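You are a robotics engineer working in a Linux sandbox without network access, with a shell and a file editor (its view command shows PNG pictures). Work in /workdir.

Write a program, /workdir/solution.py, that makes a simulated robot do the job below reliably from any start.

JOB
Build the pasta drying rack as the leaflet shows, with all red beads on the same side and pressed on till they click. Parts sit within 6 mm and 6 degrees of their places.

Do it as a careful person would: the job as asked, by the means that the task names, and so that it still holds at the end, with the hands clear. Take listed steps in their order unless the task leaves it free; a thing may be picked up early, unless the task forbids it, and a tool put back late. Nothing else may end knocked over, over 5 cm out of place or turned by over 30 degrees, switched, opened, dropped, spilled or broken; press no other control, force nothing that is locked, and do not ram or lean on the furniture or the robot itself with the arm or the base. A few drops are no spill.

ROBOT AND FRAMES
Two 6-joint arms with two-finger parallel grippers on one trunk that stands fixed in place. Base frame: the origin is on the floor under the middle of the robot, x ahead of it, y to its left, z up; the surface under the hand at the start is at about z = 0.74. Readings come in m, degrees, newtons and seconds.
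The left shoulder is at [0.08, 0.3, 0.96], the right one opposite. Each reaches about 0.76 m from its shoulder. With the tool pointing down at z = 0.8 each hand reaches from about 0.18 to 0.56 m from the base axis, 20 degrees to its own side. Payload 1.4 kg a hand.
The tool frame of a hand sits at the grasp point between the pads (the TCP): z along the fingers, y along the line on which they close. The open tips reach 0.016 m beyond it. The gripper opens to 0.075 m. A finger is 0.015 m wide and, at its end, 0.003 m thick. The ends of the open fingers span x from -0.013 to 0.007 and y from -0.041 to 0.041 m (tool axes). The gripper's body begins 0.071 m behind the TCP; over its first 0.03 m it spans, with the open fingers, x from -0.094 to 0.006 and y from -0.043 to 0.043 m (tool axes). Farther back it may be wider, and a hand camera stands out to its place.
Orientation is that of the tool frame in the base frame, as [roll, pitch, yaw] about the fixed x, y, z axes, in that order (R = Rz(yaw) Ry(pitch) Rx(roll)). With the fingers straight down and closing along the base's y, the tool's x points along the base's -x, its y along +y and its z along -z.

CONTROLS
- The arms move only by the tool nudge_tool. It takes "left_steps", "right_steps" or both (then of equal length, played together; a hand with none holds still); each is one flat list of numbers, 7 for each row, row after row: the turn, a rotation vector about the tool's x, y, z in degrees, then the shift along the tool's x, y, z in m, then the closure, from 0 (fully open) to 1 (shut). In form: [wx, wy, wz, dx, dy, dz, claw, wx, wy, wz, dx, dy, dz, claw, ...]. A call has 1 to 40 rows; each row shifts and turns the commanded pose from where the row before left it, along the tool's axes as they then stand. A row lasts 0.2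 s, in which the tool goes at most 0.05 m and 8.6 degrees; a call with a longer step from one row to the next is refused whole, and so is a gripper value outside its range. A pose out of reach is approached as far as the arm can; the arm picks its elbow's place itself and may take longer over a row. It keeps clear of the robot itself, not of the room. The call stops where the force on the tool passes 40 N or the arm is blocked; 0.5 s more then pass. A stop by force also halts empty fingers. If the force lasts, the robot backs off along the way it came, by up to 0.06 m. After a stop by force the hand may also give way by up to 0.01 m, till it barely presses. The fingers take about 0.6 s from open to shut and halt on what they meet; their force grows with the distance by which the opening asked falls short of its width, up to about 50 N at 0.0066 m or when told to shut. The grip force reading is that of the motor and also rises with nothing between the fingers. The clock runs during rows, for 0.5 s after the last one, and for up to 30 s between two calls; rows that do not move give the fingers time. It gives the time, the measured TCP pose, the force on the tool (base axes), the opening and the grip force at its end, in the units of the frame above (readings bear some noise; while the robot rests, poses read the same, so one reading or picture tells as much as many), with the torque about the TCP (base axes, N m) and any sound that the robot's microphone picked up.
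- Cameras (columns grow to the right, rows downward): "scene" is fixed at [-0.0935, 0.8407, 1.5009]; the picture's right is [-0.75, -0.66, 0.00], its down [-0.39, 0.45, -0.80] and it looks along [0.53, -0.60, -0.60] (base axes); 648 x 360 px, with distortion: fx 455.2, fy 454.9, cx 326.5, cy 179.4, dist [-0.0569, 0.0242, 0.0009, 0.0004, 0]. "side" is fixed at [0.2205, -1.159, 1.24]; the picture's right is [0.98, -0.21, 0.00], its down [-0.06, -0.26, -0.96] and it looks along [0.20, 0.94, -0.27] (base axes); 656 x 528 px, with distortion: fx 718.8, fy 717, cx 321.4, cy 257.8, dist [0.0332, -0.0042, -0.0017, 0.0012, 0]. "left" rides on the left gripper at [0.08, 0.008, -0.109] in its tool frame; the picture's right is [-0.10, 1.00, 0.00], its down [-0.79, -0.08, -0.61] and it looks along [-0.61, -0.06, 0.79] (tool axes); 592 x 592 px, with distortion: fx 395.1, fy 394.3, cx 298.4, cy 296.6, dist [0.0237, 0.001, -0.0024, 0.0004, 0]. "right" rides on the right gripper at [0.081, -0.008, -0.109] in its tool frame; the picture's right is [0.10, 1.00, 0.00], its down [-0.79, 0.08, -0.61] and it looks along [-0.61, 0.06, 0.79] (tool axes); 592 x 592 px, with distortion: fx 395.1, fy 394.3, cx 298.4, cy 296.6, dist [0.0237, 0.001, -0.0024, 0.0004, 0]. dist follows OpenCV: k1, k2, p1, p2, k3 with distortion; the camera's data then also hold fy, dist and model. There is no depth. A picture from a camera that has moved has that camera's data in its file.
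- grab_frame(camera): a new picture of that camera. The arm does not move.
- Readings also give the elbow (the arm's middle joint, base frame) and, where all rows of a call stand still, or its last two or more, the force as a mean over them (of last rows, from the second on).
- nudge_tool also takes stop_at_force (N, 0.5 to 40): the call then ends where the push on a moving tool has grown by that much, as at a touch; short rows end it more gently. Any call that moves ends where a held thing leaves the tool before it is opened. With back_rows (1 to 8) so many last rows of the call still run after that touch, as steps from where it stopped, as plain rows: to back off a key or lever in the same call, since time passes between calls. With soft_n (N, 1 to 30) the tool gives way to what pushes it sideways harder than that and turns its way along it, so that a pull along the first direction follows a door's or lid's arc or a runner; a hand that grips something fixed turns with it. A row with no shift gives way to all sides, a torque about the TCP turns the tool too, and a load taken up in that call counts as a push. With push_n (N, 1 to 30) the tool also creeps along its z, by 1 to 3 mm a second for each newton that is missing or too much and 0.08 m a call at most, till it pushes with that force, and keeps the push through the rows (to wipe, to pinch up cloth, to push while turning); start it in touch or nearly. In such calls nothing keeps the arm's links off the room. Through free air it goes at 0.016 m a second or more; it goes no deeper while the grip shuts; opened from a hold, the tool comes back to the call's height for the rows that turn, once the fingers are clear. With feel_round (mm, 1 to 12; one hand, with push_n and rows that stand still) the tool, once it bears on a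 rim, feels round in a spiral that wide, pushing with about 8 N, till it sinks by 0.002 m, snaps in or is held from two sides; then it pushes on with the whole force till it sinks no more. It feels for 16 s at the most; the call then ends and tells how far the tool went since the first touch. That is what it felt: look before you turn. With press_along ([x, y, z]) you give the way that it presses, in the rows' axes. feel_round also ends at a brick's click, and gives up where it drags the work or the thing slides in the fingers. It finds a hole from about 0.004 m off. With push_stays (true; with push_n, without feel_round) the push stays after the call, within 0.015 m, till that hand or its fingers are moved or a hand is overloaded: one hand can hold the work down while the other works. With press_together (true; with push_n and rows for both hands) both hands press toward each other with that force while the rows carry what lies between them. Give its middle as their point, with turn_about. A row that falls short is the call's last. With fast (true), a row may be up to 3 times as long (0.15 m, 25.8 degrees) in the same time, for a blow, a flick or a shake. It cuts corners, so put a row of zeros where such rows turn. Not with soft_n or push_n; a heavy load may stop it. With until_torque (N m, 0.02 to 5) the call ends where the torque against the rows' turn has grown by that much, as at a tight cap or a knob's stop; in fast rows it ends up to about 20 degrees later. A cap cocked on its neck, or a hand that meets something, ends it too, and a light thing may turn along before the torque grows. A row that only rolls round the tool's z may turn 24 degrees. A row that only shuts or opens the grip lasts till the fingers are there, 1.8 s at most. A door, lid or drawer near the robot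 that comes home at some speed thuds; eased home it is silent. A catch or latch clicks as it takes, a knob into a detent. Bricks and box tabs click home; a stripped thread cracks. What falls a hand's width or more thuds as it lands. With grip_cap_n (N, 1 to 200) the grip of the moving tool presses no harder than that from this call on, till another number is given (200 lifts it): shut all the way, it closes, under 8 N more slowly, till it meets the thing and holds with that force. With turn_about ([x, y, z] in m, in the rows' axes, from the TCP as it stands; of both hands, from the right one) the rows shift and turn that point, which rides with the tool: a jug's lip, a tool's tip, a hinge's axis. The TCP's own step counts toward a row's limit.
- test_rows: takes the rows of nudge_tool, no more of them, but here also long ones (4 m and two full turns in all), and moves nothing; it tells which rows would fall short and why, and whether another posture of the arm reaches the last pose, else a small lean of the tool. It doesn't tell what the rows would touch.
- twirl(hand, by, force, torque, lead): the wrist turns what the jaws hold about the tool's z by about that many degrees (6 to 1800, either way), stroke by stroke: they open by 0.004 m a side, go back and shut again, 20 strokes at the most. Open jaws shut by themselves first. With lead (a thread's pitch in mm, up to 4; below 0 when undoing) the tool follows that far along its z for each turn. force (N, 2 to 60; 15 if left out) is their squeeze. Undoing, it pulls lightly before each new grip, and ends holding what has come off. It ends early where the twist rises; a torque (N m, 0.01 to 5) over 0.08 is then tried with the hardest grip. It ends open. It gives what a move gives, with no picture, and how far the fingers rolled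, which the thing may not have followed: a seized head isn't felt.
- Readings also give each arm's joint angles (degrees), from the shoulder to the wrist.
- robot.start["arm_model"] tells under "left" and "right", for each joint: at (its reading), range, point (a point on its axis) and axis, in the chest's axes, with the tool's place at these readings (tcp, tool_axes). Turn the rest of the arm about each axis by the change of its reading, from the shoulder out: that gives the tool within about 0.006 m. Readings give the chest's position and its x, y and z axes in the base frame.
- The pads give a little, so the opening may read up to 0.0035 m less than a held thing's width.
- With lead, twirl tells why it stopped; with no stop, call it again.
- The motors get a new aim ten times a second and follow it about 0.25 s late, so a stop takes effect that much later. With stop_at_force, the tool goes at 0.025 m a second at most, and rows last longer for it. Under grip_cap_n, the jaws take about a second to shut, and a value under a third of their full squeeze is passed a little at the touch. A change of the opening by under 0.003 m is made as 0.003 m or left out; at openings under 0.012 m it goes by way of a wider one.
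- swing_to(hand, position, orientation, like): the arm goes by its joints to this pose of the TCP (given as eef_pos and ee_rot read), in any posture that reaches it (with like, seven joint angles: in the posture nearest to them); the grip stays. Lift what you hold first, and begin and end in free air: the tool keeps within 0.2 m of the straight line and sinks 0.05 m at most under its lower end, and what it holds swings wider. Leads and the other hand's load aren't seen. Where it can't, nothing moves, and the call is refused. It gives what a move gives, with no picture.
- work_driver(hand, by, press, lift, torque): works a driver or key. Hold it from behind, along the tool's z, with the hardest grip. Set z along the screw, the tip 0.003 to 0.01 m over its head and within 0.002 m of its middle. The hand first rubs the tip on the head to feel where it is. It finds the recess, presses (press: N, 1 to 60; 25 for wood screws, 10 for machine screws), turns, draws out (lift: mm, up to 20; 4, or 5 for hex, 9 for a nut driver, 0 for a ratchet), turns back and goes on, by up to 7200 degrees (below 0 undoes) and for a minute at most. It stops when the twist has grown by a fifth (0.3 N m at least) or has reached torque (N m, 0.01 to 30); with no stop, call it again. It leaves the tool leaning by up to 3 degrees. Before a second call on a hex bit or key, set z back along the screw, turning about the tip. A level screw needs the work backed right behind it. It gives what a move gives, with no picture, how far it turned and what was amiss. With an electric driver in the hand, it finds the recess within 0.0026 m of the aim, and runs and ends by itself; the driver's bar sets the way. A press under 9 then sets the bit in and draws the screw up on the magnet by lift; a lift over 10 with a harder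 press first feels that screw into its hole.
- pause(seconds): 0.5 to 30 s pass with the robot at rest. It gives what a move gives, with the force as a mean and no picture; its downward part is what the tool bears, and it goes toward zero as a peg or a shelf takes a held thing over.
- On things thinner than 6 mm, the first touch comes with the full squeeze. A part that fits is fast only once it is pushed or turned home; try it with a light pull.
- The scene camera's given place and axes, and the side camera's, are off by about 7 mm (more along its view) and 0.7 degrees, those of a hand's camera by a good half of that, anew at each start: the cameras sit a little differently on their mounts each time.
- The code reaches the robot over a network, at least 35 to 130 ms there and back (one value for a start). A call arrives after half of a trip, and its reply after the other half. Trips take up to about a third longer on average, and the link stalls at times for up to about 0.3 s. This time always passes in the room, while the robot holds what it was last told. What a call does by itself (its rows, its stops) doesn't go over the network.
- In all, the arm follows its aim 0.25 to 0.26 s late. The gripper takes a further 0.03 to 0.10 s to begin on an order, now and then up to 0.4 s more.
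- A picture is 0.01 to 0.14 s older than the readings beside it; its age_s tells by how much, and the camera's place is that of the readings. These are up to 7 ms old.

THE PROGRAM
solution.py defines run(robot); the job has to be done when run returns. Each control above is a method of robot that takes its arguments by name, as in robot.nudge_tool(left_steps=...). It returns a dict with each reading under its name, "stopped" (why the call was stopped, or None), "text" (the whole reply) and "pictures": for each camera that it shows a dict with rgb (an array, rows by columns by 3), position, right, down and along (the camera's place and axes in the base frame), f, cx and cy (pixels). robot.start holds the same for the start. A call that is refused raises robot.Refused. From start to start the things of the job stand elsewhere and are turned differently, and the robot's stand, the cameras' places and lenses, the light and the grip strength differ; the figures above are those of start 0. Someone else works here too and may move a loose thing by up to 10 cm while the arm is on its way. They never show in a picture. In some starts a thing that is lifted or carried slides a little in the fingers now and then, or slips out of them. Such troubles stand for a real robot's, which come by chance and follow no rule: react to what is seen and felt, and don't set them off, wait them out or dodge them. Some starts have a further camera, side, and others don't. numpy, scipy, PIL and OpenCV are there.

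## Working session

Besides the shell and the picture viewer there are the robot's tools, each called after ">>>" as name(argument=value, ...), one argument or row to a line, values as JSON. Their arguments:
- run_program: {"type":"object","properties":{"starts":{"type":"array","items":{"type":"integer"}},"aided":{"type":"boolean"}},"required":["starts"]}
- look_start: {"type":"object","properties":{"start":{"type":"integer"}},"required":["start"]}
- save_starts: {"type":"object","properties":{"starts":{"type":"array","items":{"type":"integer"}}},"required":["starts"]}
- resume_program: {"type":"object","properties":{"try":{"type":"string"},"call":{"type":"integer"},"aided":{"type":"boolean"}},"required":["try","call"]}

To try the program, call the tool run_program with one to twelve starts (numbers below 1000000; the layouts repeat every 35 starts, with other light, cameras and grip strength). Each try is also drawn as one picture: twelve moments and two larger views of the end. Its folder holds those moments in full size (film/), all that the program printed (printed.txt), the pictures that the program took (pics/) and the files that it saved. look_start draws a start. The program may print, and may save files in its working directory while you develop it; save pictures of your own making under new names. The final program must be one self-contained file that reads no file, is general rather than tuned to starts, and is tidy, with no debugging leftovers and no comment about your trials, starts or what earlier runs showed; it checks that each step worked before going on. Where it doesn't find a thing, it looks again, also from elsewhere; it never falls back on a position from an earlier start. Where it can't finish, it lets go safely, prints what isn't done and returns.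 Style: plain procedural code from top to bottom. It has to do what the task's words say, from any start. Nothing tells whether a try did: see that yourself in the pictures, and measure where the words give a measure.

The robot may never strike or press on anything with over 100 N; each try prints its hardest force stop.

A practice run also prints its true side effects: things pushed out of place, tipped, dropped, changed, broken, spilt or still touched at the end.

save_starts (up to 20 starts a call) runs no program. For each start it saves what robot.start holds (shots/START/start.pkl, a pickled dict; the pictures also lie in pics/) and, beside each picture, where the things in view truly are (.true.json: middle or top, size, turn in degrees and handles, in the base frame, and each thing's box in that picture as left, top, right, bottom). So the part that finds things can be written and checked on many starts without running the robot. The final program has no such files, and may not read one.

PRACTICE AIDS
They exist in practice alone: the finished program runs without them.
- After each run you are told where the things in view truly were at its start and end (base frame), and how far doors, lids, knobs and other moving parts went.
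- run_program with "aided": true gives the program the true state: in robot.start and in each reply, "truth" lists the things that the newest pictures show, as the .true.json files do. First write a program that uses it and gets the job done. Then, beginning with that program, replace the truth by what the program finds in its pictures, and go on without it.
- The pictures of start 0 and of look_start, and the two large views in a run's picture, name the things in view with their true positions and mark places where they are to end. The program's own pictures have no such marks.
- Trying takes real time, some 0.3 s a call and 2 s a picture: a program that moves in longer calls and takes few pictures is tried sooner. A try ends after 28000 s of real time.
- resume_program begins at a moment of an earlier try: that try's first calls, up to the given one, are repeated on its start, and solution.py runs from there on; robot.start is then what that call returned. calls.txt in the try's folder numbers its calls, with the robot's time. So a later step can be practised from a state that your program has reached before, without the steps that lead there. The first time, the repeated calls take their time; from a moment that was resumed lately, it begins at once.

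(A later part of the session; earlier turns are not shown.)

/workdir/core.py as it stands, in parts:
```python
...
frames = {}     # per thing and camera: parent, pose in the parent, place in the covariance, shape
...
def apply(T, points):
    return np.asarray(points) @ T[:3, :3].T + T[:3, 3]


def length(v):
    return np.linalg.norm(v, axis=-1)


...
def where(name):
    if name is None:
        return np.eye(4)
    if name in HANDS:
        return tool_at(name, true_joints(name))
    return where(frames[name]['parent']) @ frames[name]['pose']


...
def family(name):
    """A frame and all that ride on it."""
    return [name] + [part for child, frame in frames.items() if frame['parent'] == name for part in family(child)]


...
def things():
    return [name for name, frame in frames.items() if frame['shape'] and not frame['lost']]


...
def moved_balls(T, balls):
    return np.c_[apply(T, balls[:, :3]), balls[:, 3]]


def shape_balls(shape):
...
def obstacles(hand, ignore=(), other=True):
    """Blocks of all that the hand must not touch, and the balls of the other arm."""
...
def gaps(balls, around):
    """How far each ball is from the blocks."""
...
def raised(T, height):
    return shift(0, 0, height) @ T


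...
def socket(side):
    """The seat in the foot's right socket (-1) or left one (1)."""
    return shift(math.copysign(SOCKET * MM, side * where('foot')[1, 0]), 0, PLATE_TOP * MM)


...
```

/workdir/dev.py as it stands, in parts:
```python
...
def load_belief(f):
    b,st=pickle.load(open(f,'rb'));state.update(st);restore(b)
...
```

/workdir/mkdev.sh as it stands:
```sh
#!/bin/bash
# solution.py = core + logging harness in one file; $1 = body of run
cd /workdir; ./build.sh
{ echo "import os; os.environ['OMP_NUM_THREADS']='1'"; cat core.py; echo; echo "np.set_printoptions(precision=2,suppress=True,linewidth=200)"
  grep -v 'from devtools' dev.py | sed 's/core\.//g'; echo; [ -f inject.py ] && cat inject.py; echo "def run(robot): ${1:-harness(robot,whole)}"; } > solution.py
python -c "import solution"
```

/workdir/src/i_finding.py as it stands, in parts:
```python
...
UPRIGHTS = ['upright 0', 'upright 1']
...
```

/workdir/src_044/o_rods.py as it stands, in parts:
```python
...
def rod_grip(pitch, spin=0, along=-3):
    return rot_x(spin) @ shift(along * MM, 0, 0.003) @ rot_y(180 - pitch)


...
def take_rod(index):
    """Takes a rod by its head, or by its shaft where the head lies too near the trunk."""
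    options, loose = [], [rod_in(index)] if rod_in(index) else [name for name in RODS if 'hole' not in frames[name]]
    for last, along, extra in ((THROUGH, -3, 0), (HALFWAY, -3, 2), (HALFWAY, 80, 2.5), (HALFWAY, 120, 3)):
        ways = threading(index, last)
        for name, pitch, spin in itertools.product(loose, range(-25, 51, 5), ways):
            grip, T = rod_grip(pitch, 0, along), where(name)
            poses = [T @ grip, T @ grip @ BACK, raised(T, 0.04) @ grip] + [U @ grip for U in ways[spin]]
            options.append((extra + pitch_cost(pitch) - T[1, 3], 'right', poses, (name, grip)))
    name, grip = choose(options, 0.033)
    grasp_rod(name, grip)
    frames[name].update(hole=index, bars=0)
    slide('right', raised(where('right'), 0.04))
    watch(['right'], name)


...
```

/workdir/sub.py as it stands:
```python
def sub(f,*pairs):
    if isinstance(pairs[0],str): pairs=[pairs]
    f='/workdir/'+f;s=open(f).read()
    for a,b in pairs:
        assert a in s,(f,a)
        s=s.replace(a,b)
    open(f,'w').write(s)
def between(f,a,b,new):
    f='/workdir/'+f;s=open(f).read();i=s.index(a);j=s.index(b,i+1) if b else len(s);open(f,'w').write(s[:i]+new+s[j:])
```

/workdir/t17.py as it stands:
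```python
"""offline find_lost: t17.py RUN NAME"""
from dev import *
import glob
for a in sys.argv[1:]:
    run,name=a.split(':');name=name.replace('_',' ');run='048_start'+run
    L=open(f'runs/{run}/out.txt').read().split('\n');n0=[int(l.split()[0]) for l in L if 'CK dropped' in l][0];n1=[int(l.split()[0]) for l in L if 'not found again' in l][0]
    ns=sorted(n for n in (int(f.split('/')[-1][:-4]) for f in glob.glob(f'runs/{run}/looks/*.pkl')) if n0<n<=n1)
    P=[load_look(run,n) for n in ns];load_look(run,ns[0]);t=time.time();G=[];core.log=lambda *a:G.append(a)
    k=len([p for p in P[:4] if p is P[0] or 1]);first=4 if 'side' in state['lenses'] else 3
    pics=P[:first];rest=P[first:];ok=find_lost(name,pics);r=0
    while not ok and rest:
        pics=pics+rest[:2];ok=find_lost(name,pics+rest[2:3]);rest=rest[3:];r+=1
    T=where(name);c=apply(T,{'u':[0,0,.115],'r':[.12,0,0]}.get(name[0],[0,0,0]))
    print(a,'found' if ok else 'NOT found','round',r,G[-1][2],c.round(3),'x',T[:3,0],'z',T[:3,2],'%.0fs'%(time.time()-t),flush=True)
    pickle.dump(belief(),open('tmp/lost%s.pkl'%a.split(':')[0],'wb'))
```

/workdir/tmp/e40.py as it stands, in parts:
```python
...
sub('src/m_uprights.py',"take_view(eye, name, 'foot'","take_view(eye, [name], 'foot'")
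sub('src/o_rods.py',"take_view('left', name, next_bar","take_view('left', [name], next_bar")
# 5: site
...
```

```bash
cd /workdir; cat > t18.py <<'E'
from dev import *
for k,name in (('102','upright 1'),('113','rod 5')):
    b=pickle.load(open('tmp/lost%s.pkl'%k,'rb'))
    load_belief('tmp/lost%s.pkl'%k)
    for n in things():
        if n.split()[0]==name.split()[0]:
            T=where(n);print(k,n,frames[n]['parent'],T[:3,3].round(3),T[:3,0].round(2),T[:3,2].round(2))
    balls=moved_balls(where(name),shape_balls(frames[name]['shape']))
    print(np.percentile(gaps(balls,obstacles('left',family(name),False)),[0,15,30,50,80])*1000)
E
python t18.py; cat dev.py | head -80
```

```text
102 upright 0 holder [0.54 0.3  0.75] [ 0.11 -0.99 -0.  ] [ 0. -0.  1.]
102 upright 1 None [0.52 0.35 0.76] [ 0.17 -0.95 -0.25] [ 0.09 -0.24  0.97]
[-15.9  -13.31 -10.94  -7.48  15.38]
113 rod 0 cradle [ 0.46 -0.43  0.76] [ 0.98  0.22 -0.  ] [0. 0. 1.]
113 rod 1 cradle [ 0.45 -0.4   0.76] [0.98 0.21 0.  ] [-0. -0.  1.]
113 rod 2 cradle [ 0.44 -0.36  0.76] [0.98 0.22 0.  ] [-0. -0.  1.]
113 rod 3 cradle [ 0.43 -0.32  0.76] [0.98 0.22 0.  ] [-0. -0.  1.]
113 rod 4 cradle [ 0.42 -0.28  0.76] [ 0.98  0.22 -0.  ] [ 0. -0.  1.]
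113 rod 5 None [ 0.47 -0.44  0.78] [ 0.97  0.22 -0.01] [0.01 0.   1.  ]
[-6.08  2.07  2.33  2.68  3.22]
"""Development harness: logs, checkpoints."""
import os,sys,time,pickle,traceback,shutil
os.environ['OMP_NUM_THREADS']='1'
from devtools import *
cv2.setNumThreads(1)
class Wrap:
    def __init__(s,robot,n): s.r=robot;s.n=n;s.start=robot.start;s.Refused=robot.Refused;s.truth=robot.start.get('truth');s.rows=[]
    def __getattr__(s,k):
        f=getattr(s.r,k)
        def call(**a):
            s.n+=1;r=f(**a)
            if r.get('truth'): s.truth=r['truth']
            s.rows.append((s.n,k,{x:y for x,y in r.items() if x not in('pictures','truth','arm_model')},{h:arms[h]['command'].copy() for h in HANDS}))
            t=[l for l in r['text'].split('\n') if not l.startswith(('time','left_','right_','chest','left joints','right joints')) and l.strip() and k!='grab_frame']
            if t: log('   >>',' | '.join(t)[:300])
            return r
        return call
OUT=None
def log(*a):
    if OUT: print(state['robot'].n if 'robot' in state else '',*a,file=OUT,flush=True)
    else: print(*a)
core.log=log
def belief():
    return snapshot(),{k:v for k,v in state.items() if k not in('robot','reply','cov')}
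def checkpoint(tag=''):
    n=state['robot'].n;pickle.dump(belief(),open('ck_%d.pkl'%n,'wb'));log('CK',tag,'t=%.0f'%state['reply']['time'],'cpu=%.0f'%time.process_time())
core.checkpoint=checkpoint
def load_belief(f):
    b,st=pickle.load(open(f,'rb'));state.update(st);restore(b)
_take=core.take_picture;_follow=core.follow
def take(camera,reply=None):
    p=_take(camera,reply)
    if OUT:
        os.makedirs('looks',exist_ok=True);n=state['robot'].n
        pickle.dump((belief(),camera,cv2.imencode('.png',p['rgb'])[1],state['robot'].truth),open('looks/%d.pkl'%n,'wb'))
    return p
core.take_picture=take
def follow_(pictures,names,watched):
    b={n:frames[n]['pose'] for n in watched}
    seen=_follow(pictures,names,watched)
    if watched and OUT:
        S=[]
        for picture in pictures:
            sh=fit(picture,[m for m in names if lineage(m)[0] in watched],1)[0];S.append({n:(overall(x),sum(c for _,c in x.values())) for n in watched for x in [{m:sh[m] for m in family(n) if m in sh}]})
        log('  look',''.join(p['camera'][0] for p in pictures),' '.join('%s:%s d%.1f/%.1f'%(n.replace(' ',''),','.join('%.2f/%d'%sh[n] for sh in S),length((inverse(b[n])@frames[n]['pose'])[:3,3])/MM,length(twist_of(inverse(b[n])@frames[n]['pose'])[3:])/DEG) for n in watched))
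    return seen
core.follow=follow_
def load_look(run,n):
    (b,st),camera,png,truth=pickle.load(open('/workdir/runs/%s/looks/%d.pkl'%(run,n),'rb'));state.update(st);restore(b)
    p=_take(camera,{'pictures':{camera:{'rgb':cv2.imdecode(png,1)}}});p['truth']=truth;return p
def sync():
    for h in HANDS:
        T=arms[h]['command'];take_readings(state['robot'].swing_to(hand=h,position=T[:3,3].tolist(),orientation=Rotation.from_matrix(T[:3,:3]).as_euler('xyz',degrees=True).tolist()))
def harness(robot,job,resume=None,do_sync=False):
    global OUT
    OUT=open('out.txt','w');n=int(resume.split('_')[-1][:-4]) if resume else 0
    w=Wrap(robot,n)
    if resume: load_belief('/workdir/runs/'+resume);state.update(robot=w,reply=robot.start);log('replay dq',*[(read_joints(robot.start,h)-arms[h]['q']).round(2) for h in HANDS]);(sync() if do_sync else take_readings(robot.start))
    else: begin(w)
    try: job()
    except Failed as e: log('FAILED',e,[f.name for f in traceback.extract_tb(e.__traceback__)][2:]);checkpoint('failed');core.give_up()
    except Exception: log(traceback.format_exc())
    checkpoint('end');pickle.dump(w.rows,open('rows.pkl','wb'))
def truth_now(camera='scene'):
    return state['robot'].grab_frame(camera=camera).get('truth')
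def whole(first=0,last=99):
    for i,s in enumerate(core.steps()):
        if first<=i<=last:
            log('STEP',i,s[1].__name__,*s[2:]);core.attempt(*s[1:]);checkpoint('step %d'%i)
```

```bash
cd /workdir; python - <<'E'
from sub import *
between('src/i_finding.py','def stands_free','def borne_out','''def middle_of(name):
    return apply(where(name), shape_balls(frames[name]['shape'])[:, :3].mean(0))


def stands_free(name):
    """Whether a thing is not just its like over again, and keeps out of the others but for an upright's end in a socket."""
    shape = frames[name]['shape']
    if any(length(middle_of(name) - middle_of(other)) < 0.03 for other in things() if other != name and frames[other]['shape'] is shape):
        return False
    balls = moved_balls(where(name), shape_balls(shape[:1]))
    return np.percentile(gaps(balls, obstacles('left', family(name), False)), 15 if name in UPRIGHTS else 0) > -0.008


''')
E
cat sub.py; sed -i 's/frames\[other\]\[.shape.\] is shape/other.split()[0] == name.split()[0]/' src/i_finding.py; grep -n -A9 "def stands_free" src/i_finding.py; ./build.sh; timeout 550 python t17.py 102:upright_1 113:rod_5 101:upright_1 112:rod_5
```

```text
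def sub(f,*pairs):
    if isinstance(pairs[0],str): pairs=[pairs]
    f='/workdir/'+f;s=open(f).read()
    for a,b in pairs:
        assert a in s,(f,a)
        s=s.replace(a,b)
    open(f,'w').write(s)
def between(f,a,b,new):
    f='/workdir/'+f;s=open(f).read();i=s.index(a);j=s.index(b,i+1) if b else len(s);open(f,'w').write(s[:i]+new+s[j:])
151:def stands_free(name):
152-    """Whether a thing is not just its like over again, and keeps out of the others but for an upright's end in a socket."""
153-    shape = frames[name]['shape']
154-    if any(length(middle_of(name) - middle_of(other)) < 0.03 for other in things() if other != name and other.split()[0] == name.split()[0]):
155-        return False
156-    balls = moved_balls(where(name), shape_balls(shape[:1]))
157-    return np.percentile(gaps(balls, obstacles('left', family(name), False)), 15 if name in UPRIGHTS else 0) > -0.008
158-
159-
160-def borne_out(name, first, pictures, within):
102:upright_1 found round 2 0.55 [0.72 0.22 0.86] x [ 0.75 -0.47 -0.47] z [ 0.45 -0.17  0.88] 21s
113:rod_5 found round 1 0.62 [ 0.78 -0.3   0.75] x [-0.07  0.98 -0.19] z [-0.17  0.17  0.97] 10s
101:upright_1 found round 1 0.81 [0.64 0.21 0.87] x [ 0.23 -0.97 -0.  ] z [ 0. -0.  1.] 6s
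112:rod_5 found round 0 0.82 [ 0.54 -0.12  0.76] x [ 0.99  0.07 -0.14] z [0.13 0.03 0.99] 3s
```

```bash
cd /workdir; python - <<'E'
from sub import *
sub('src/o_rods.py',"""            grip, T = rod_grip(pitch, 0, along), where(name)
""","""            grip, T = raised(rod_grip(pitch, 0, along), 0 if frames[name]['parent'] == 'cradle' else 0.005), where(name)
""")
sub('src/o_rods.py','''"""Takes a rod by its head, or by its shaft where the head lies too near the trunk."""''','''"""Takes a rod by its head, or by its shaft where the head lies too near the trunk. A fallen one is held higher up."""''')
between('src/i_finding.py','def stands_free','def borne_out','''def stands_free(name):
    """Whether a thing is not just its like over again, and keeps out of the others but for an upright's end in a socket."""
    likes = [other for other in things() if other != name and other.split()[0] == name.split()[0]]
    if any(length(middle_of(name) - middle_of(other)) < 0.03 for other in likes):
        return False
    balls = moved_balls(where(name), shape_balls(frames[name]['shape'][:1]))
    return np.percentile(gaps(balls, obstacles('left', family(name), False)), 15 if name in UPRIGHTS else 0) > -0.008


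''')
E
./mkdev.sh; cat t4.py | head -30; (timeout 560 python t4.py FUTRB 8 2>&1 | tail -5)
```

```text
from top import *
def why(options,width,ignore=()):
    res=[];around={h:obstacles(h,ignore,False) for h in HANDS};F=hand_balls(width)
    for cost,hand,poses,plan in list(options):
        f=[joints_for(hand,T) for T in poses];r=min(x[1] for x in f)
        if r>2:
            g=[gaps(arm_balls(hand,q,F),around[hand]) for q,_ in f];j=int(np.argmin([x.min() for x in g]))
            res.append((g[j].min(),j,int(g[j].argmin())-len(g[j]),r,f[j][0].round(0),poses[j][:3,3],poses[j][:3,2]))
    res.sort(key=lambda e:-e[0]);print(' options',len(res))
    for e in res[:N]: print('  gap %.3f at %d ball %d room %.0f'%e[:4],*e[4:])
    if STOP: raise SystemExit
STOP=True
_ch=core.choose
def ch(options,width,ignore=(),most=np.inf):
    options=list(options)
    try: return _ch(options,width,ignore,most)
    except NoWay: (most==np.inf and why(options,width,ignore));raise
core.choose=ch
N=3
if __name__=='__main__':
    for s in dry_layouts([int(x) for x in sys.argv[2:]]):
        try: dry_job(s,sys.argv[1])
        except SystemExit: print(s,'stopped');pickle.dump(belief(),open('tmp/stop%d.pkl'%s,'wb'))
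8 (0.65 0.03 93) F1 U2 U0 T2.3/1.7[16] R3h R2h R1 R1 R1 R1 B4 B3 B4 B4 B3 B3 137s
```

>>> run_program(
  starts=[140,141,142,143,144,145,146,147,148,149,150,151],
)

```text
start 140: the program ran to its end; ended at 2265 s after 1021 calls; force stops 0; side effects: none; picture: runs/049_start140/film.png
truly, at the start (base frame, m): pasta rack foot middle [0.599, 0.105, 0.766], turned -130.0 degrees; flour tray middle [0.583, 0.586, 0.749], turned 146.0 degrees; rack upright middle [0.574, 0.376, 0.867], turned -98.0 degrees; rack upright middle [0.565, 0.313, 0.867], turned -98.0 degrees; drying rod middle [0.467, -0.11, 0.763], turned -99.0 degrees; drying rod middle [0.461, -0.15, 0.763], turned -99.0 degrees; drying rod middle [0.455, -0.189, 0.763], turned -99.0 degrees; drying rod middle [0.449, -0.229, 0.763], turned -99.0 degrees; drying rod middle [0.443, -0.268, 0.763], turned -99.0 degrees; drying rod middle [0.437, -0.308, 0.763], turned -99.0 degrees; end bead middle [0.408, 0.251, 0.757], turned 174.0 degrees; end bead middle [0.402, 0.197, 0.757], turned 174.0 degrees; end bead middle [0.396, 0.143, 0.757], turned 174.0 degrees; end bead middle [0.391, 0.09, 0.757], turned 174.0 degrees; end bead middle [0.385, 0.036, 0.757], turned 174.0 degrees; end bead middle [0.381, -0.018, 0.757], turned -6.0 degrees
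truly, at the end (base frame, m): pasta rack foot middle [0.59, 0.076, 0.766], turned -98.0 degrees; flour tray middle [0.589, 0.078, 0.767], turned 82.0 degrees; rack upright middle [0.574, -0.028, 0.873], turned -99.0 degrees; rack upright middle [0.605, 0.18, 0.873], turned -99.0 degrees; drying rod middle [0.688, 0.056, 0.972], turned -9.0 degrees; drying rod middle [0.649, 0.063, 0.972], turned -9.0 degrees; drying rod middle [0.61, 0.069, 0.972], turned -8.0 degrees; drying rod middle [0.57, 0.075, 0.972], turned -9.0 degrees; drying rod middle [0.531, 0.082, 0.972], turned -8.0 degrees; drying rod middle [0.491, 0.089, 0.972], turned -9.0 degrees; end bead middle [0.629, 0.196, 0.972], turned 172.0 degrees; end bead middle [0.707, 0.183, 0.972], turned 171.0 degrees; end bead middle [0.668, 0.19, 0.972], turned 171.0 degrees; end bead middle [0.51, 0.216, 0.972], turned 171.0 degrees; end bead middle [0.589, 0.202, 0.972], turned 171.0 degrees; end bead middle [0.55, 0.21, 0.972], turned 172.0 degrees

start 141: the program ran to its end; ended at 2155 s after 909 calls; force stops 0; side effects: none; picture: runs/049_start141/film.png
truly, at the start (base frame, m): pasta rack foot middle [0.58, -0.013, 0.766], turned 87.0 degrees; flour tray middle [0.499, 0.494, 0.749], turned -41.0 degrees; rack upright middle [0.514, 0.3, 0.867], turned -103.0 degrees; rack upright middle [0.5, 0.238, 0.867], turned -103.0 degrees; drying rod middle [0.549, -0.216, 0.763], turned -102.0 degrees; drying rod middle [0.54, -0.255, 0.763], turned -102.0 degrees; drying rod middle [0.532, -0.294, 0.763], turned -102.0 degrees; drying rod middle [0.523, -0.333, 0.763], turned -102.0 degrees; drying rod middle [0.515, -0.372, 0.763], turned -102.0 degrees; drying rod middle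 [0.507, -0.411, 0.763], turned -102.0 degrees; end bead middle [0.403, 0.133, 0.757], turned 171.0 degrees; end bead middle [0.395, 0.08, 0.757], turned 171.0 degrees; end bead middle [0.386, 0.026, 0.757], turned 171.0 degrees; end bead middle [0.378, -0.027, 0.757], turned 171.0 degrees; end bead middle [0.37, -0.08, 0.757], turned 171.0 degrees; end bead middle [0.363, -0.134, 0.757], turned -8.0 degrees
truly, at the end (base frame, m): pasta rack foot middle [0.577, 0.005, 0.766], turned 82.0 degrees; flour tray middle [0.575, 0.007, 0.767], turned -98.0 degrees; rack upright middle [0.562, -0.099, 0.873], turned -99.0 degrees; rack upright middle [0.591, 0.109, 0.873], turned -98.0 degrees; drying rod middle [0.675, -0.014, 0.972], turned -8.0 degrees; drying rod middle [0.635, -0.008, 0.972], turned -8.0 degrees; drying rod middle [0.596, -0.001, 0.972], turned -8.0 degrees; drying rod middle [0.557, 0.005, 0.972], turned -8.0 degrees; drying rod middle [0.478, 0.017, 0.972], turned -8.0 degrees; drying rod middle [0.516, 0.008, 0.972], turned -8.0 degrees; end bead middle [0.693, 0.114, 0.972], turned 172.0 degrees; end bead middle [0.574, 0.132, 0.972], turned 172.0 degrees; end bead middle [0.496, 0.144, 0.972], turned 172.0 degrees; end bead middle [0.654, 0.119, 0.972], turned 172.0 degrees; end bead middle [0.614, 0.126, 0.972], turned 172.0 degrees; end bead middle [0.534, 0.136, 0.972], turned 172.0 degrees

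start 142: the program ran to its end; ended at 2236 s after 931 calls; force stops 0; side effects: none; picture: runs/049_start142/film.png
truly, at the start (base frame, m): pasta rack foot middle [0.584, 0.116, 0.766], turned -105.0 degrees; flour tray middle [0.559, 0.541, 0.749], turned 29.0 degrees; rack upright middle [0.55, 0.377, 0.867], turned -90.0 degrees; rack upright middle [0.55, 0.313, 0.867], turned -90.0 degrees; drying rod middle [0.497, -0.147, 0.763], turned -73.0 degrees; drying rod middle [0.508, -0.186, 0.763], turned -73.0 degrees; drying rod middle [0.52, -0.224, 0.763], turned -73.0 degrees; drying rod middle [0.531, -0.262, 0.763], turned -73.0 degrees; drying rod middle [0.543, -0.301, 0.763], turned -73.0 degrees; drying rod middle [0.555, -0.339, 0.763], turned -73.0 degrees; end bead middle [0.39, 0.213, 0.757], turned 176.0 degrees; end bead middle [0.387, 0.159, 0.757], turned 176.0 degrees; end bead middle [0.384, 0.105, 0.757], turned 176.0 degrees; end bead middle [0.381, 0.052, 0.757], turned 176.0 degrees; end bead middle [0.377, -0.002, 0.757], turned 176.0 degrees; end bead middle [0.375, -0.056, 0.757], turned -3.0 degrees
truly, at the end (base frame, m): pasta rack foot middle [0.587, 0.096, 0.766], turned -93.0 degrees; flour tray middle [0.588, 0.097, 0.767], turned -93.0 degrees; rack upright middle [0.58, -0.008, 0.873], turned -94.0 degrees; rack upright middle [0.593, 0.2, 0.873], turned -93.0 degrees; drying rod middle [0.687, 0.086, 0.972], turned -4.0 degrees; drying rod middle [0.647, 0.089, 0.972], turned -4.0 degrees; drying rod middle [0.606, 0.09, 0.972], turned -4.0 degrees; drying rod middle [0.567, 0.094, 0.972], turned -3.0 degrees; drying rod middle [0.527, 0.095, 0.972], turned -3.0 degrees; drying rod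 middle [0.487, 0.101, 0.972], turned -4.0 degrees; end bead middle [0.655, 0.217, 0.972], turned 176.0 degrees; end bead middle [0.695, 0.215, 0.972], turned 176.0 degrees; end bead middle [0.534, 0.223, 0.972], turned 176.0 degrees; end bead middle [0.615, 0.219, 0.972], turned 176.0 degrees; end bead middle [0.574, 0.222, 0.972], turned 177.0 degrees; end bead middle [0.496, 0.229, 0.972], turned 176.0 degrees

start 143: the program ran to its end; ended at 167 s after 41 calls; force stops 0; side effects: none; picture: runs/049_start143/film.png
truly, at the start (base frame, m): pasta rack foot middle [0.563, 0.044, 0.766], turned -96.0 degrees; flour tray middle [0.511, 0.496, 0.749], turned 32.0 degrees; rack upright middle [0.565, 0.327, 0.867], turned -60.0 degrees; rack upright middle [0.597, 0.272, 0.867], turned -60.0 degrees; drying rod middle [0.498, -0.193, 0.763], turned -91.0 degrees; drying rod middle [0.497, -0.233, 0.763], turned -91.0 degrees; drying rod middle [0.496, -0.273, 0.763], turned -91.0 degrees; drying rod middle [0.495, -0.313, 0.763], turned -91.0 degrees; drying rod middle [0.495, -0.353, 0.763], turned -91.0 degrees; drying rod middle [0.494, -0.393, 0.763], turned -91.0 degrees; end bead middle [0.412, 0.268, 0.757], turned 172.0 degrees; end bead middle [0.405, 0.214, 0.757], turned 172.0 degrees; end bead middle [0.398, 0.161, 0.757], turned 172.0 degrees; end bead middle [0.391, 0.107, 0.757], turned 172.0 degrees; end bead middle [0.384, 0.054, 0.757], turned 172.0 degrees; end bead middle [0.378, 0.0, 0.757], turned -7.0 degrees
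truly, at the end (base frame, m): pasta rack foot middle [0.64, -0.013, 0.766], turned -93.0 degrees; flour tray middle [0.511, 0.496, 0.749], turned 32.0 degrees; rack upright middle [0.566, 0.328, 0.867], turned -60.0 degrees; rack upright middle [0.597, 0.272, 0.867], turned -60.0 degrees; drying rod middle [0.498, -0.193, 0.763], turned -91.0 degrees; drying rod middle [0.497, -0.233, 0.763], turned -91.0 degrees; drying rod middle [0.496, -0.273, 0.763], turned -91.0 degrees; drying rod middle [0.495, -0.313, 0.763], turned -91.0 degrees; drying rod middle [0.495, -0.353, 0.763], turned -91.0 degrees; drying rod middle [0.494, -0.393, 0.763], turned -91.0 degrees; end bead middle [0.412, 0.268, 0.757], turned 172.0 degrees; end bead middle [0.405, 0.214, 0.757], turned 172.0 degrees; end bead middle [0.398, 0.161, 0.757], turned 172.0 degrees; end bead middle [0.391, 0.107, 0.757], turned 172.0 degrees; end bead middle [0.384, 0.054, 0.757], turned 172.0 degrees; end bead middle [0.378, 0.0, 0.757], turned -7.0 degrees

start 144: the program ran to its end; ended at 2238 s after 928 calls; force stops 1, the hardest at 40 N; side effects: none; picture: runs/049_start144/film.png
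truly, at the start (base frame, m): pasta rack foot middle [0.517, 0.115, 0.766], turned -109.0 degrees; flour tray middle [0.442, 0.553, 0.749], turned 145.0 degrees; rack upright middle [0.478, 0.393, 0.867], turned -89.0 degrees; rack upright middle [0.48, 0.329, 0.867], turned -89.0 degrees; drying rod middle [0.528, -0.139, 0.763], turned -92.0 degrees; drying rod middle [0.527, -0.179, 0.763], turned -92.0 degrees; drying rod middle [0.525, -0.219, 0.763], turned -92.0 degrees; drying rod middle [0.524, -0.259, 0.763], turned -92.0 degrees; drying rod middle [0.522, -0.299, 0.763], turned -92.0 degrees; drying rod middle [0.52, -0.339, 0.763], turned -92.0 degrees; end bead middle [0.33, 0.241, 0.757], turned 176.0 degrees; end bead middle [0.327, 0.187, 0.757], turned 176.0 degrees; end bead middle [0.323, 0.133, 0.757], turned 176.0 degrees; end bead middle [0.319, 0.079, 0.757], turned 176.0 degrees; end bead middle [0.316, 0.026, 0.757], turned 176.0 degrees; end bead middle [0.314, -0.028, 0.757], turned -3.0 degrees
truly, at the end (base frame, m): pasta rack foot middle [0.525, 0.101, 0.766], turned -94.0 degrees; flour tray middle [0.525, 0.101, 0.767], turned 87.0 degrees; rack upright middle [0.519, -0.004, 0.873], turned -94.0 degrees; rack upright middle [0.531, 0.205, 0.873], turned -92.0 degrees; drying rod middle [0.625, 0.092, 0.972], turned -4.0 degrees; drying rod middle [0.585, 0.094, 0.972], turned -4.0 degrees; drying rod middle [0.545, 0.096, 0.972], turned -4.0 degrees; drying rod middle [0.505, 0.097, 0.972], turned -4.0 degrees; drying rod middle [0.465, 0.102, 0.972], turned -3.0 degrees; drying rod middle [0.425, 0.103, 0.972], turned -3.0 degrees; end bead middle [0.593, 0.222, 0.972], turned 176.0 degrees; end bead middle [0.633, 0.22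, 0.972], turned 176.0 degrees; end bead middle [0.432, 0.232, 0.972], turned 177.0 degrees; end bead middle [0.553, 0.225, 0.972], turned 176.0 degrees; end bead middle [0.513, 0.225, 0.972], turned 176.0 degrees; end bead middle [0.472, 0.23, 0.972], turned 177.0 degrees

start 145: the program ran to its end; ended at 2076 s after 927 calls; force stops 0; side effects: none; picture: runs/049_start145/film.png
truly, at the start (base frame, m): pasta rack foot middle [0.573, 0.106, 0.766], turned -63.0 degrees; flour tray middle [0.622, 0.549, 0.749], turned 2.0 degrees; rack upright middle [0.523, 0.394, 0.867], turned -83.0 degrees; rack upright middle [0.532, 0.331, 0.867], turned -83.0 degrees; drying rod middle [0.552, -0.126, 0.763], turned -106.0 degrees; drying rod middle [0.541, -0.164, 0.763], turned -106.0 degrees; drying rod middle [0.53, -0.203, 0.763], turned -106.0 degrees; drying rod middle [0.518, -0.241, 0.763], turned -106.0 degrees; drying rod middle [0.507, -0.28, 0.763], turned -106.0 degrees; drying rod middle [0.496, -0.318, 0.763], turned -106.0 degrees; end bead middle [0.402, 0.255, 0.757], turned 177.0 degrees; end bead middle [0.399, 0.201, 0.757], turned 177.0 degrees; end bead middle [0.396, 0.147, 0.757], turned 177.0 degrees; end bead middle [0.393, 0.093, 0.757], turned 177.0 degrees; end bead middle [0.391, 0.039, 0.757], turned 177.0 degrees; end bead middle [0.389, -0.014, 0.757], turned -2.0 degrees
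truly, at the end (base frame, m): pasta rack foot middle [0.595, 0.118, 0.766], turned -88.0 degrees; flour tray middle [0.594, 0.117, 0.767], turned -88.0 degrees; rack upright middle [0.591, 0.222, 0.873], turned -87.0 degrees; rack upright middle [0.598, 0.013, 0.873], turned -88.0 degrees; drying rod middle [0.695, 0.118, 0.972], turned 2.0 degrees; drying rod middle [0.654, 0.117, 0.972], turned 2.0 degrees; drying rod middle [0.615, 0.115, 0.972], turned 2.0 degrees; drying rod middle [0.575, 0.113, 0.972], turned 2.0 degrees; drying rod middle [0.535, 0.112, 0.972], turned 2.0 degrees; drying rod middle [0.495, 0.111, 0.972], turned 2.0 degrees; end bead middle [0.611, 0.244, 0.972], turned -178.0 degrees; end bead middle [0.491, 0.24, 0.972], turned -178.0 degrees; end bead middle [0.57, 0.242, 0.972], turned -178.0 degrees; end bead middle [0.65, 0.245, 0.972], turned -178.0 degrees; end bead middle [0.53, 0.241, 0.972], turned -178.0 degrees

start 146: the program ran to its end; ended at 2409 s after 1008 calls; force stops 0; side effects: none; picture: runs/049_start146/film.png
truly, at the start (base frame, m): pasta rack foot middle [0.543, 0.044, 0.766], turned -108.0 degrees; flour tray middle [0.467, 0.555, 0.749], turned 11.0 degrees; rack upright middle [0.549, 0.332, 0.867], turned -90.0 degrees; rack upright middle [0.549, 0.268, 0.867], turned -90.0 degrees; drying rod middle [0.403, -0.175, 0.763], turned -74.0 degrees; drying rod middle [0.414, -0.213, 0.763], turned -74.0 degrees; drying rod middle [0.424, -0.252, 0.763], turned -74.0 degrees; drying rod middle [0.435, -0.29, 0.763], turned -74.0 degrees; drying rod middle [0.446, -0.329, 0.763], turned -74.0 degrees; drying rod middle [0.457, -0.367, 0.763], turned -74.0 degrees; end bead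 middle [0.331, 0.19, 0.757], turned -179.0 degrees; end bead middle [0.332, 0.136, 0.757], turned -179.0 degrees; end bead middle [0.334, 0.082, 0.757], turned -179.0 degrees; end bead middle [0.336, 0.028, 0.757], turned -179.0 degrees; end bead middle [0.338, -0.026, 0.757], turned -179.0 degrees; end bead middle [0.34, -0.08, 0.757], turned 2.0 degrees
truly, at the end (base frame, m): pasta rack foot middle [0.564, 0.045, 0.766], turned -96.0 degrees; flour tray middle [0.565, 0.046, 0.767], turned -96.0 degrees; rack upright middle [0.553, -0.06, 0.873], turned -97.0 degrees; rack upright middle [0.574, 0.149, 0.873], turned -96.0 degrees; drying rod middle [0.504, 0.049, 0.972], turned -6.0 degrees; drying rod middle [0.464, 0.054, 0.972], turned -6.0 degrees; drying rod middle [0.543, 0.044, 0.972], turned -6.0 degrees; drying rod middle [0.583, 0.039, 0.972], turned -6.0 degrees; drying rod middle [0.623, 0.034, 0.972], turned -6.0 degrees; drying rod middle [0.663, 0.029, 0.972], turned -6.0 degrees; end bead middle [0.677, 0.157, 0.972], turned 174.0 degrees; end bead middle [0.637, 0.161, 0.972], turned 174.0 degrees; end bead middle [0.597, 0.167, 0.972], turned 174.0 degrees; end bead middle [0.556, 0.172, 0.972], turned 174.0 degrees; end bead middle [0.517, 0.177, 0.972], turned 174.0 degrees; end bead middle [0.478, 0.181, 0.972], turned 174.0 degrees

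start 147: the program ran to its end; ended at 2207 s after 923 calls; force stops 0; side effects: none; picture: runs/049_start147/film.png
truly, at the start (base frame, m): pasta rack foot middle [0.602, 0.061, 0.766], turned -176.0 degrees; flour tray middle [0.524, 0.589, 0.749], turned -14.0 degrees; rack upright middle [0.57, 0.392, 0.867], turned -72.0 degrees; rack upright middle [0.59, 0.331, 0.867], turned -72.0 degrees; drying rod middle [0.531, -0.117, 0.763], turned -112.0 degrees; drying rod middle [0.516, -0.154, 0.763], turned -112.0 degrees; drying rod middle [0.5, -0.191, 0.763], turned -112.0 degrees; drying rod middle [0.485, -0.228, 0.763], turned -112.0 degrees; drying rod middle [0.47, -0.265, 0.763], turned -112.0 degrees; drying rod middle [0.455, -0.302, 0.763], turned -112.0 degrees; end bead middle [0.378, 0.304, 0.757], turned -177.0 degrees; end bead middle [0.382, 0.251, 0.757], turned -177.0 degrees; end bead middle [0.386, 0.197, 0.757], turned -177.0 degrees; end bead middle [0.389, 0.143, 0.757], turned -177.0 degrees; end bead middle [0.393, 0.089, 0.757], turned -177.0 degrees; end bead middle [0.398, 0.035, 0.757], turned 4.0 degrees
truly, at the end (base frame, m): pasta rack foot middle [0.608, 0.09, 0.766], turned -97.0 degrees; flour tray middle [0.609, 0.089, 0.767], turned -97.0 degrees; rack upright middle [0.621, 0.194, 0.873], turned -96.0 degrees; rack upright middle [0.595, -0.014, 0.873], turned -97.0 degrees; drying rod middle [0.706, 0.074, 0.972], turned -7.0 degrees; drying rod middle [0.667, 0.079, 0.972], turned -7.0 degrees; drying rod middle [0.627, 0.083, 0.972], turned -7.0 degrees; drying rod middle [0.588, 0.09, 0.972], turned -7.0 degrees; drying rod middle [0.549, 0.095, 0.972], turned -7.0 degrees; drying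 rod middle [0.509, 0.1, 0.972], turned -7.0 degrees; end bead middle [0.564, 0.223, 0.972], turned 173.0 degrees; end bead middle [0.683, 0.206, 0.972], turned 173.0 degrees; end bead middle [0.723, 0.201, 0.972], turned 173.0 degrees; end bead middle [0.525, 0.228, 0.972], turned 173.0 degrees; end bead middle [0.644, 0.21, 0.972], turned 173.0 degrees; end bead middle [0.604, 0.217, 0.972], turned 173.0 degrees

start 148: the program ran to its end; ended at 2279 s after 1022 calls; force stops 0; side effects: none; picture: runs/049_start148/film.png
truly, at the start (base frame, m): pasta rack foot middle [0.666, 0.017, 0.766], turned -81.0 degrees; flour tray middle [0.555, 0.446, 0.749], turned -178.0 degrees; rack upright middle [0.635, 0.293, 0.867], turned -84.0 degrees; rack upright middle [0.642, 0.229, 0.867], turned -84.0 degrees; drying rod middle [0.534, -0.212, 0.763], turned -78.0 degrees; drying rod middle [0.543, -0.251, 0.763], turned -78.0 degrees; drying rod middle [0.552, -0.29, 0.763], turned -78.0 degrees; drying rod middle [0.56, -0.329, 0.763], turned -78.0 degrees; drying rod middle [0.569, -0.368, 0.763], turned -78.0 degrees; drying rod middle [0.577, -0.408, 0.763], turned -78.0 degrees; end bead middle [0.464, 0.155, 0.757], turned -172.0 degrees; end bead middle [0.472, 0.101, 0.757], turned -172.0 degrees; end bead middle [0.48, 0.048, 0.757], turned -172.0 degrees; end bead middle [0.488, -0.005, 0.757], turned -172.0 degrees; end bead middle [0.496, -0.059, 0.757], turned -172.0 degrees; end bead middle [0.505, -0.112, 0.757], turned 9.0 degrees
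truly, at the end (base frame, m): pasta rack foot middle [0.651, 0.021, 0.766], turned -87.0 degrees; flour tray middle [0.651, 0.021, 0.767], turned 93.0 degrees; rack upright middle [0.646, 0.126, 0.873], turned -88.0 degrees; rack upright middle [0.656, -0.084, 0.873], turned -88.0 degrees; drying rod middle [0.751, 0.02, 0.972], turned -177.0 degrees; drying rod middle [0.711, 0.02, 0.972], turned -177.0 degrees; drying rod middle [0.671, 0.018, 0.972], turned 3.0 degrees; drying rod middle [0.631, 0.016, 0.972], turned 3.0 degrees; drying rod middle [0.591, 0.016, 0.972], turned 3.0 degrees; drying rod middle [0.55, 0.014, 0.972], turned 3.0 degrees; end bead middle [0.745, 0.149, 0.972], turned -177.0 degrees; end bead middle [0.705, 0.148, 0.972], turned -177.0 degrees; end bead middle [0.664, 0.147, 0.972], turned -177.0 degrees; end bead middle [0.624, 0.144, 0.972], turned -177.0 degrees; end bead middle [0.584, 0.144, 0.972], turned -177.0 degrees; end bead middle [0.544, 0.142, 0.972], turned 4.0 degrees

start 149: the simulator could not run this start; take another

start 150: the program ran to its end; ended at 2148 s after 898 calls; force stops 0; side effects: none; picture: runs/049_start150/film.png
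truly, at the start (base frame, m): pasta rack foot middle [0.505, 0.139, 0.766], turned -81.0 degrees; flour tray middle [0.609, 0.61, 0.749], turned -92.0 degrees; rack upright middle [0.536, 0.419, 0.867], turned -94.0 degrees; rack upright middle [0.531, 0.355, 0.867], turned -94.0 degrees; drying rod middle [0.537, -0.1, 0.763], turned -92.0 degrees; drying rod middle [0.536, -0.14, 0.763], turned -92.0 degrees; drying rod middle [0.535, -0.18, 0.763], turned -92.0 degrees; drying rod middle [0.534, -0.22, 0.763], turned -92.0 degrees; drying rod middle [0.532, -0.26, 0.763], turned -92.0 degrees; drying rod middle [0.531, -0.3, 0.763], turned -92.0 degrees; end bead middle [0.33, 0.294, 0.757], turned -180.0 degrees; end bead middle [0.331, 0.24, 0.757], turned -180.0 degrees; end bead middle [0.332, 0.186, 0.757], turned -180.0 degrees; end bead middle [0.332, 0.132, 0.757], turned -180.0 degrees; end bead middle [0.333, 0.078, 0.757], turned -180.0 degrees; end bead middle [0.335, 0.024, 0.757], turned 1.0 degrees
truly, at the end (base frame, m): pasta rack foot middle [0.545, 0.126, 0.766], turned -90.0 degrees; flour tray middle [0.544, 0.127, 0.767], turned -90.0 degrees; rack upright middle [0.546, 0.231, 0.873], turned -90.0 degrees; rack upright middle [0.544, 0.022, 0.873], turned -91.0 degrees; drying rod middle [0.645, 0.122, 0.972], turned -1.0 degrees; drying rod middle [0.606, 0.123, 0.972], turned -1.0 degrees; drying rod middle [0.565, 0.124, 0.972], turned -1.0 degrees; drying rod middle [0.525, 0.125, 0.972], turned -1.0 degrees; drying rod middle [0.486, 0.126, 0.972], turned 0.0 degrees; drying rod middle [0.445, 0.125, 0.972], turned -1.0 degrees; end bead middle [0.567, 0.253, 0.972], turned 179.0 degrees; end bead middle [0.646, 0.25, 0.972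], turned 179.0 degrees; end bead middle [0.607, 0.251, 0.972], turned 179.0 degrees; end bead middle [0.526, 0.254, 0.972], turned 179.0 degrees; end bead middle [0.447, 0.254, 0.972], turned 179.0 degrees; end bead middle [0.487, 0.254, 0.972], turned 180.0 degrees

start 151: the program ran to its end; ended at 2192 s after 942 calls; force stops 0; side effects: none; picture: runs/049_start151/film.png
truly, at the start (base frame, m): pasta rack foot middle [0.514, 0.147, 0.766], turned -86.0 degrees; flour tray middle [0.391, 0.601, 0.749], turned 174.0 degrees; rack upright middle [0.534, 0.475, 0.867], turned -84.0 degrees; rack upright middle [0.541, 0.412, 0.867], turned -84.0 degrees; drying rod middle [0.525, -0.081, 0.763], turned -95.0 degrees; drying rod middle [0.522, -0.121, 0.763], turned -95.0 degrees; drying rod middle [0.518, -0.161, 0.763], turned -95.0 degrees; drying rod middle [0.514, -0.201, 0.763], turned -95.0 degrees; drying rod middle [0.511, -0.24, 0.763], turned -95.0 degrees; drying rod middle [0.507, -0.28, 0.763], turned -95.0 degrees; end bead middle [0.352, 0.341, 0.757], turned -174.0 degrees; end bead middle [0.358, 0.287, 0.757], turned -174.0 degrees; end bead middle [0.365, 0.233, 0.757], turned -174.0 degrees; end bead middle [0.371, 0.18, 0.757], turned -174.0 degrees; end bead middle [0.377, 0.126, 0.757], turned -174.0 degrees; end bead middle [0.385, 0.073, 0.757], turned 7.0 degrees
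truly, at the end (base frame, m): pasta rack foot middle [0.55, 0.145, 0.766], turned -90.0 degrees; flour tray middle [0.55, 0.146, 0.767], turned 90.0 degrees; rack upright middle [0.551, 0.25, 0.873], turned -90.0 degrees; rack upright middle [0.55, 0.04, 0.873], turned -90.0 degrees; drying rod middle [0.65, 0.141, 0.972], turned -1.0 degrees; drying rod middle [0.611, 0.141, 0.972], turned 0.0 degrees; drying rod middle [0.571, 0.141, 0.972], turned 0.0 degrees; drying rod middle [0.53, 0.142, 0.972], turned 0.0 degrees; drying rod middle [0.491, 0.142, 0.972], turned 0.0 degrees; drying rod middle [0.451, 0.142, 0.972], turned 0.0 degrees; end bead middle [0.572, 0.27, 0.972], turned 180.0 degrees; end bead middle [0.612, 0.27, 0.972], turned 180.0 degrees; end bead middle [0.652, 0.269, 0.972], turned 179.0 degrees; end bead middle [0.531, 0.27, 0.972], turned 180.0 degrees; end bead middle [0.452, 0.271, 0.972], turned 180.0 degrees; end bead middle [0.491, 0.271, 0.972], turned -180.0 degrees
```

```bash
cd /workdir; grep -E "TROUBLE|FAILED|DROPPED|Traceback" runs/049_*/out.txt; echo; cat runs/049_start143/out.txt | cut -c1-200 | tail -50; for s in 140 141 142 144 145 146 147 148 150 151; do echo $s $(grep -ci click runs/049_start$s/out.txt) $(tail -1 runs/049_start$s/out.txt); done
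```

```text
runs/049_start140/out.txt:477 TROUBLE a place is out of reach
runs/049_start143/out.txt:32 TROUBLE a place is out of reach
runs/049_start143/out.txt:33 TROUBLE no arm can do it from there
runs/049_start143/out.txt:33 TROUBLE no arm can do it from there
runs/049_start143/out.txt:33 TROUBLE no arm can do it from there
runs/049_start143/out.txt:33 TROUBLE no arm can do it from there
runs/049_start143/out.txt:33 FAILED no arm can do it from there ['attempt', 'attempt', 'fit_upright', 'choose']
runs/049_start144/out.txt:579 TROUBLE the arm was stopped: stopped in row 3 (left hand): the force on the tool passed its limit at 40 N (the readings are from after the stop); the commanded pose is now the measured one
runs/049_start144/out.txt:583 TROUBLE the bead 1 is not seen where it should be
runs/049_start145/out.txt:636 TROUBLE the bead 4 is not seen where it should be
runs/049_start146/out.txt:190 TROUBLE the upright 1 is not seen where it should be

0 STEP 0 survey
6 guess foot 0.7 [0.57 0.04 0.74]
6 guess cradle 0.87 [ 0.5  -0.29  0.74]
6 guess leaflet 0.96 [0.76 0.12 0.74]
6 guess holder 0.64 
8 guess holder 0.69 [0.58 0.3  0.74]
16 guess strip 0.93 [0.39 0.13 0.74]
16 guess tray 0.78 [0.51 0.49 0.74]
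17 CK step 0 t=57 cpu=11
17 STEP 1 set_up_foot
17 site 1.07 0.53 [0.58 0.03] 83
17 CK step 1 t=57 cpu=15
17 STEP 2 fit_upright -1
17 choose 0.51 122
19   look l holder:0.82/584 d0.5/0.0 upright1:0.76/302 d0.1/0.1
21   look l holder:0.78/576 d0.1/0.0 upright1:0.74/381 d0.0/0.0
23   look l holder:0.80/641 d0.1/0.0 upright1:0.82/499 d0.1/0.0
24   width 0.0156
26   look l upright1:0.73/420 d0.2/0.1
26 choose 0.02 1
32   wide foot 4 0.0 0.81
32   look rl upright1:0.89/80,0.73/421 d1.5/0.3 foot:0.81/228,0.00/0 d62.1/1.4
32 TROUBLE a place is out of reach
32 CK trouble t=117 cpu=32
33 choose inf 0
33 TROUBLE no arm can do it from there
33 CK trouble t=121 cpu=33
33 choose inf 0
33 TROUBLE no arm can do it from there
33 CK trouble t=121 cpu=33
33 choose inf 0
33 TROUBLE no arm can do it from there
33 CK trouble t=121 cpu=33
33 choose inf 0
33 TROUBLE no arm can do it from there
33 CK trouble t=121 cpu=33
33 FAILED no arm can do it from there ['attempt', 'attempt', 'fit_upright', 'choose']
33 CK failed t=121 cpu=33
41 CK end t=167 cpu=42
140 0 1021 CK end t=2265 cpu=432
141 0 909 CK end t=2154 cpu=403
142 0 931 CK end t=2236 cpu=402
144 0 928 CK end t=2238 cpu=402
145 0 927 CK end t=2076 cpu=386
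146 0 1008 CK end t=2409 cpu=523
147 0 923 CK end t=2207 cpu=408
148 0 1022 CK end t=2279 cpu=412
150 0 898 CK end t=2148 cpu=410
151 0 942 CK end t=2192 cpu=392
```

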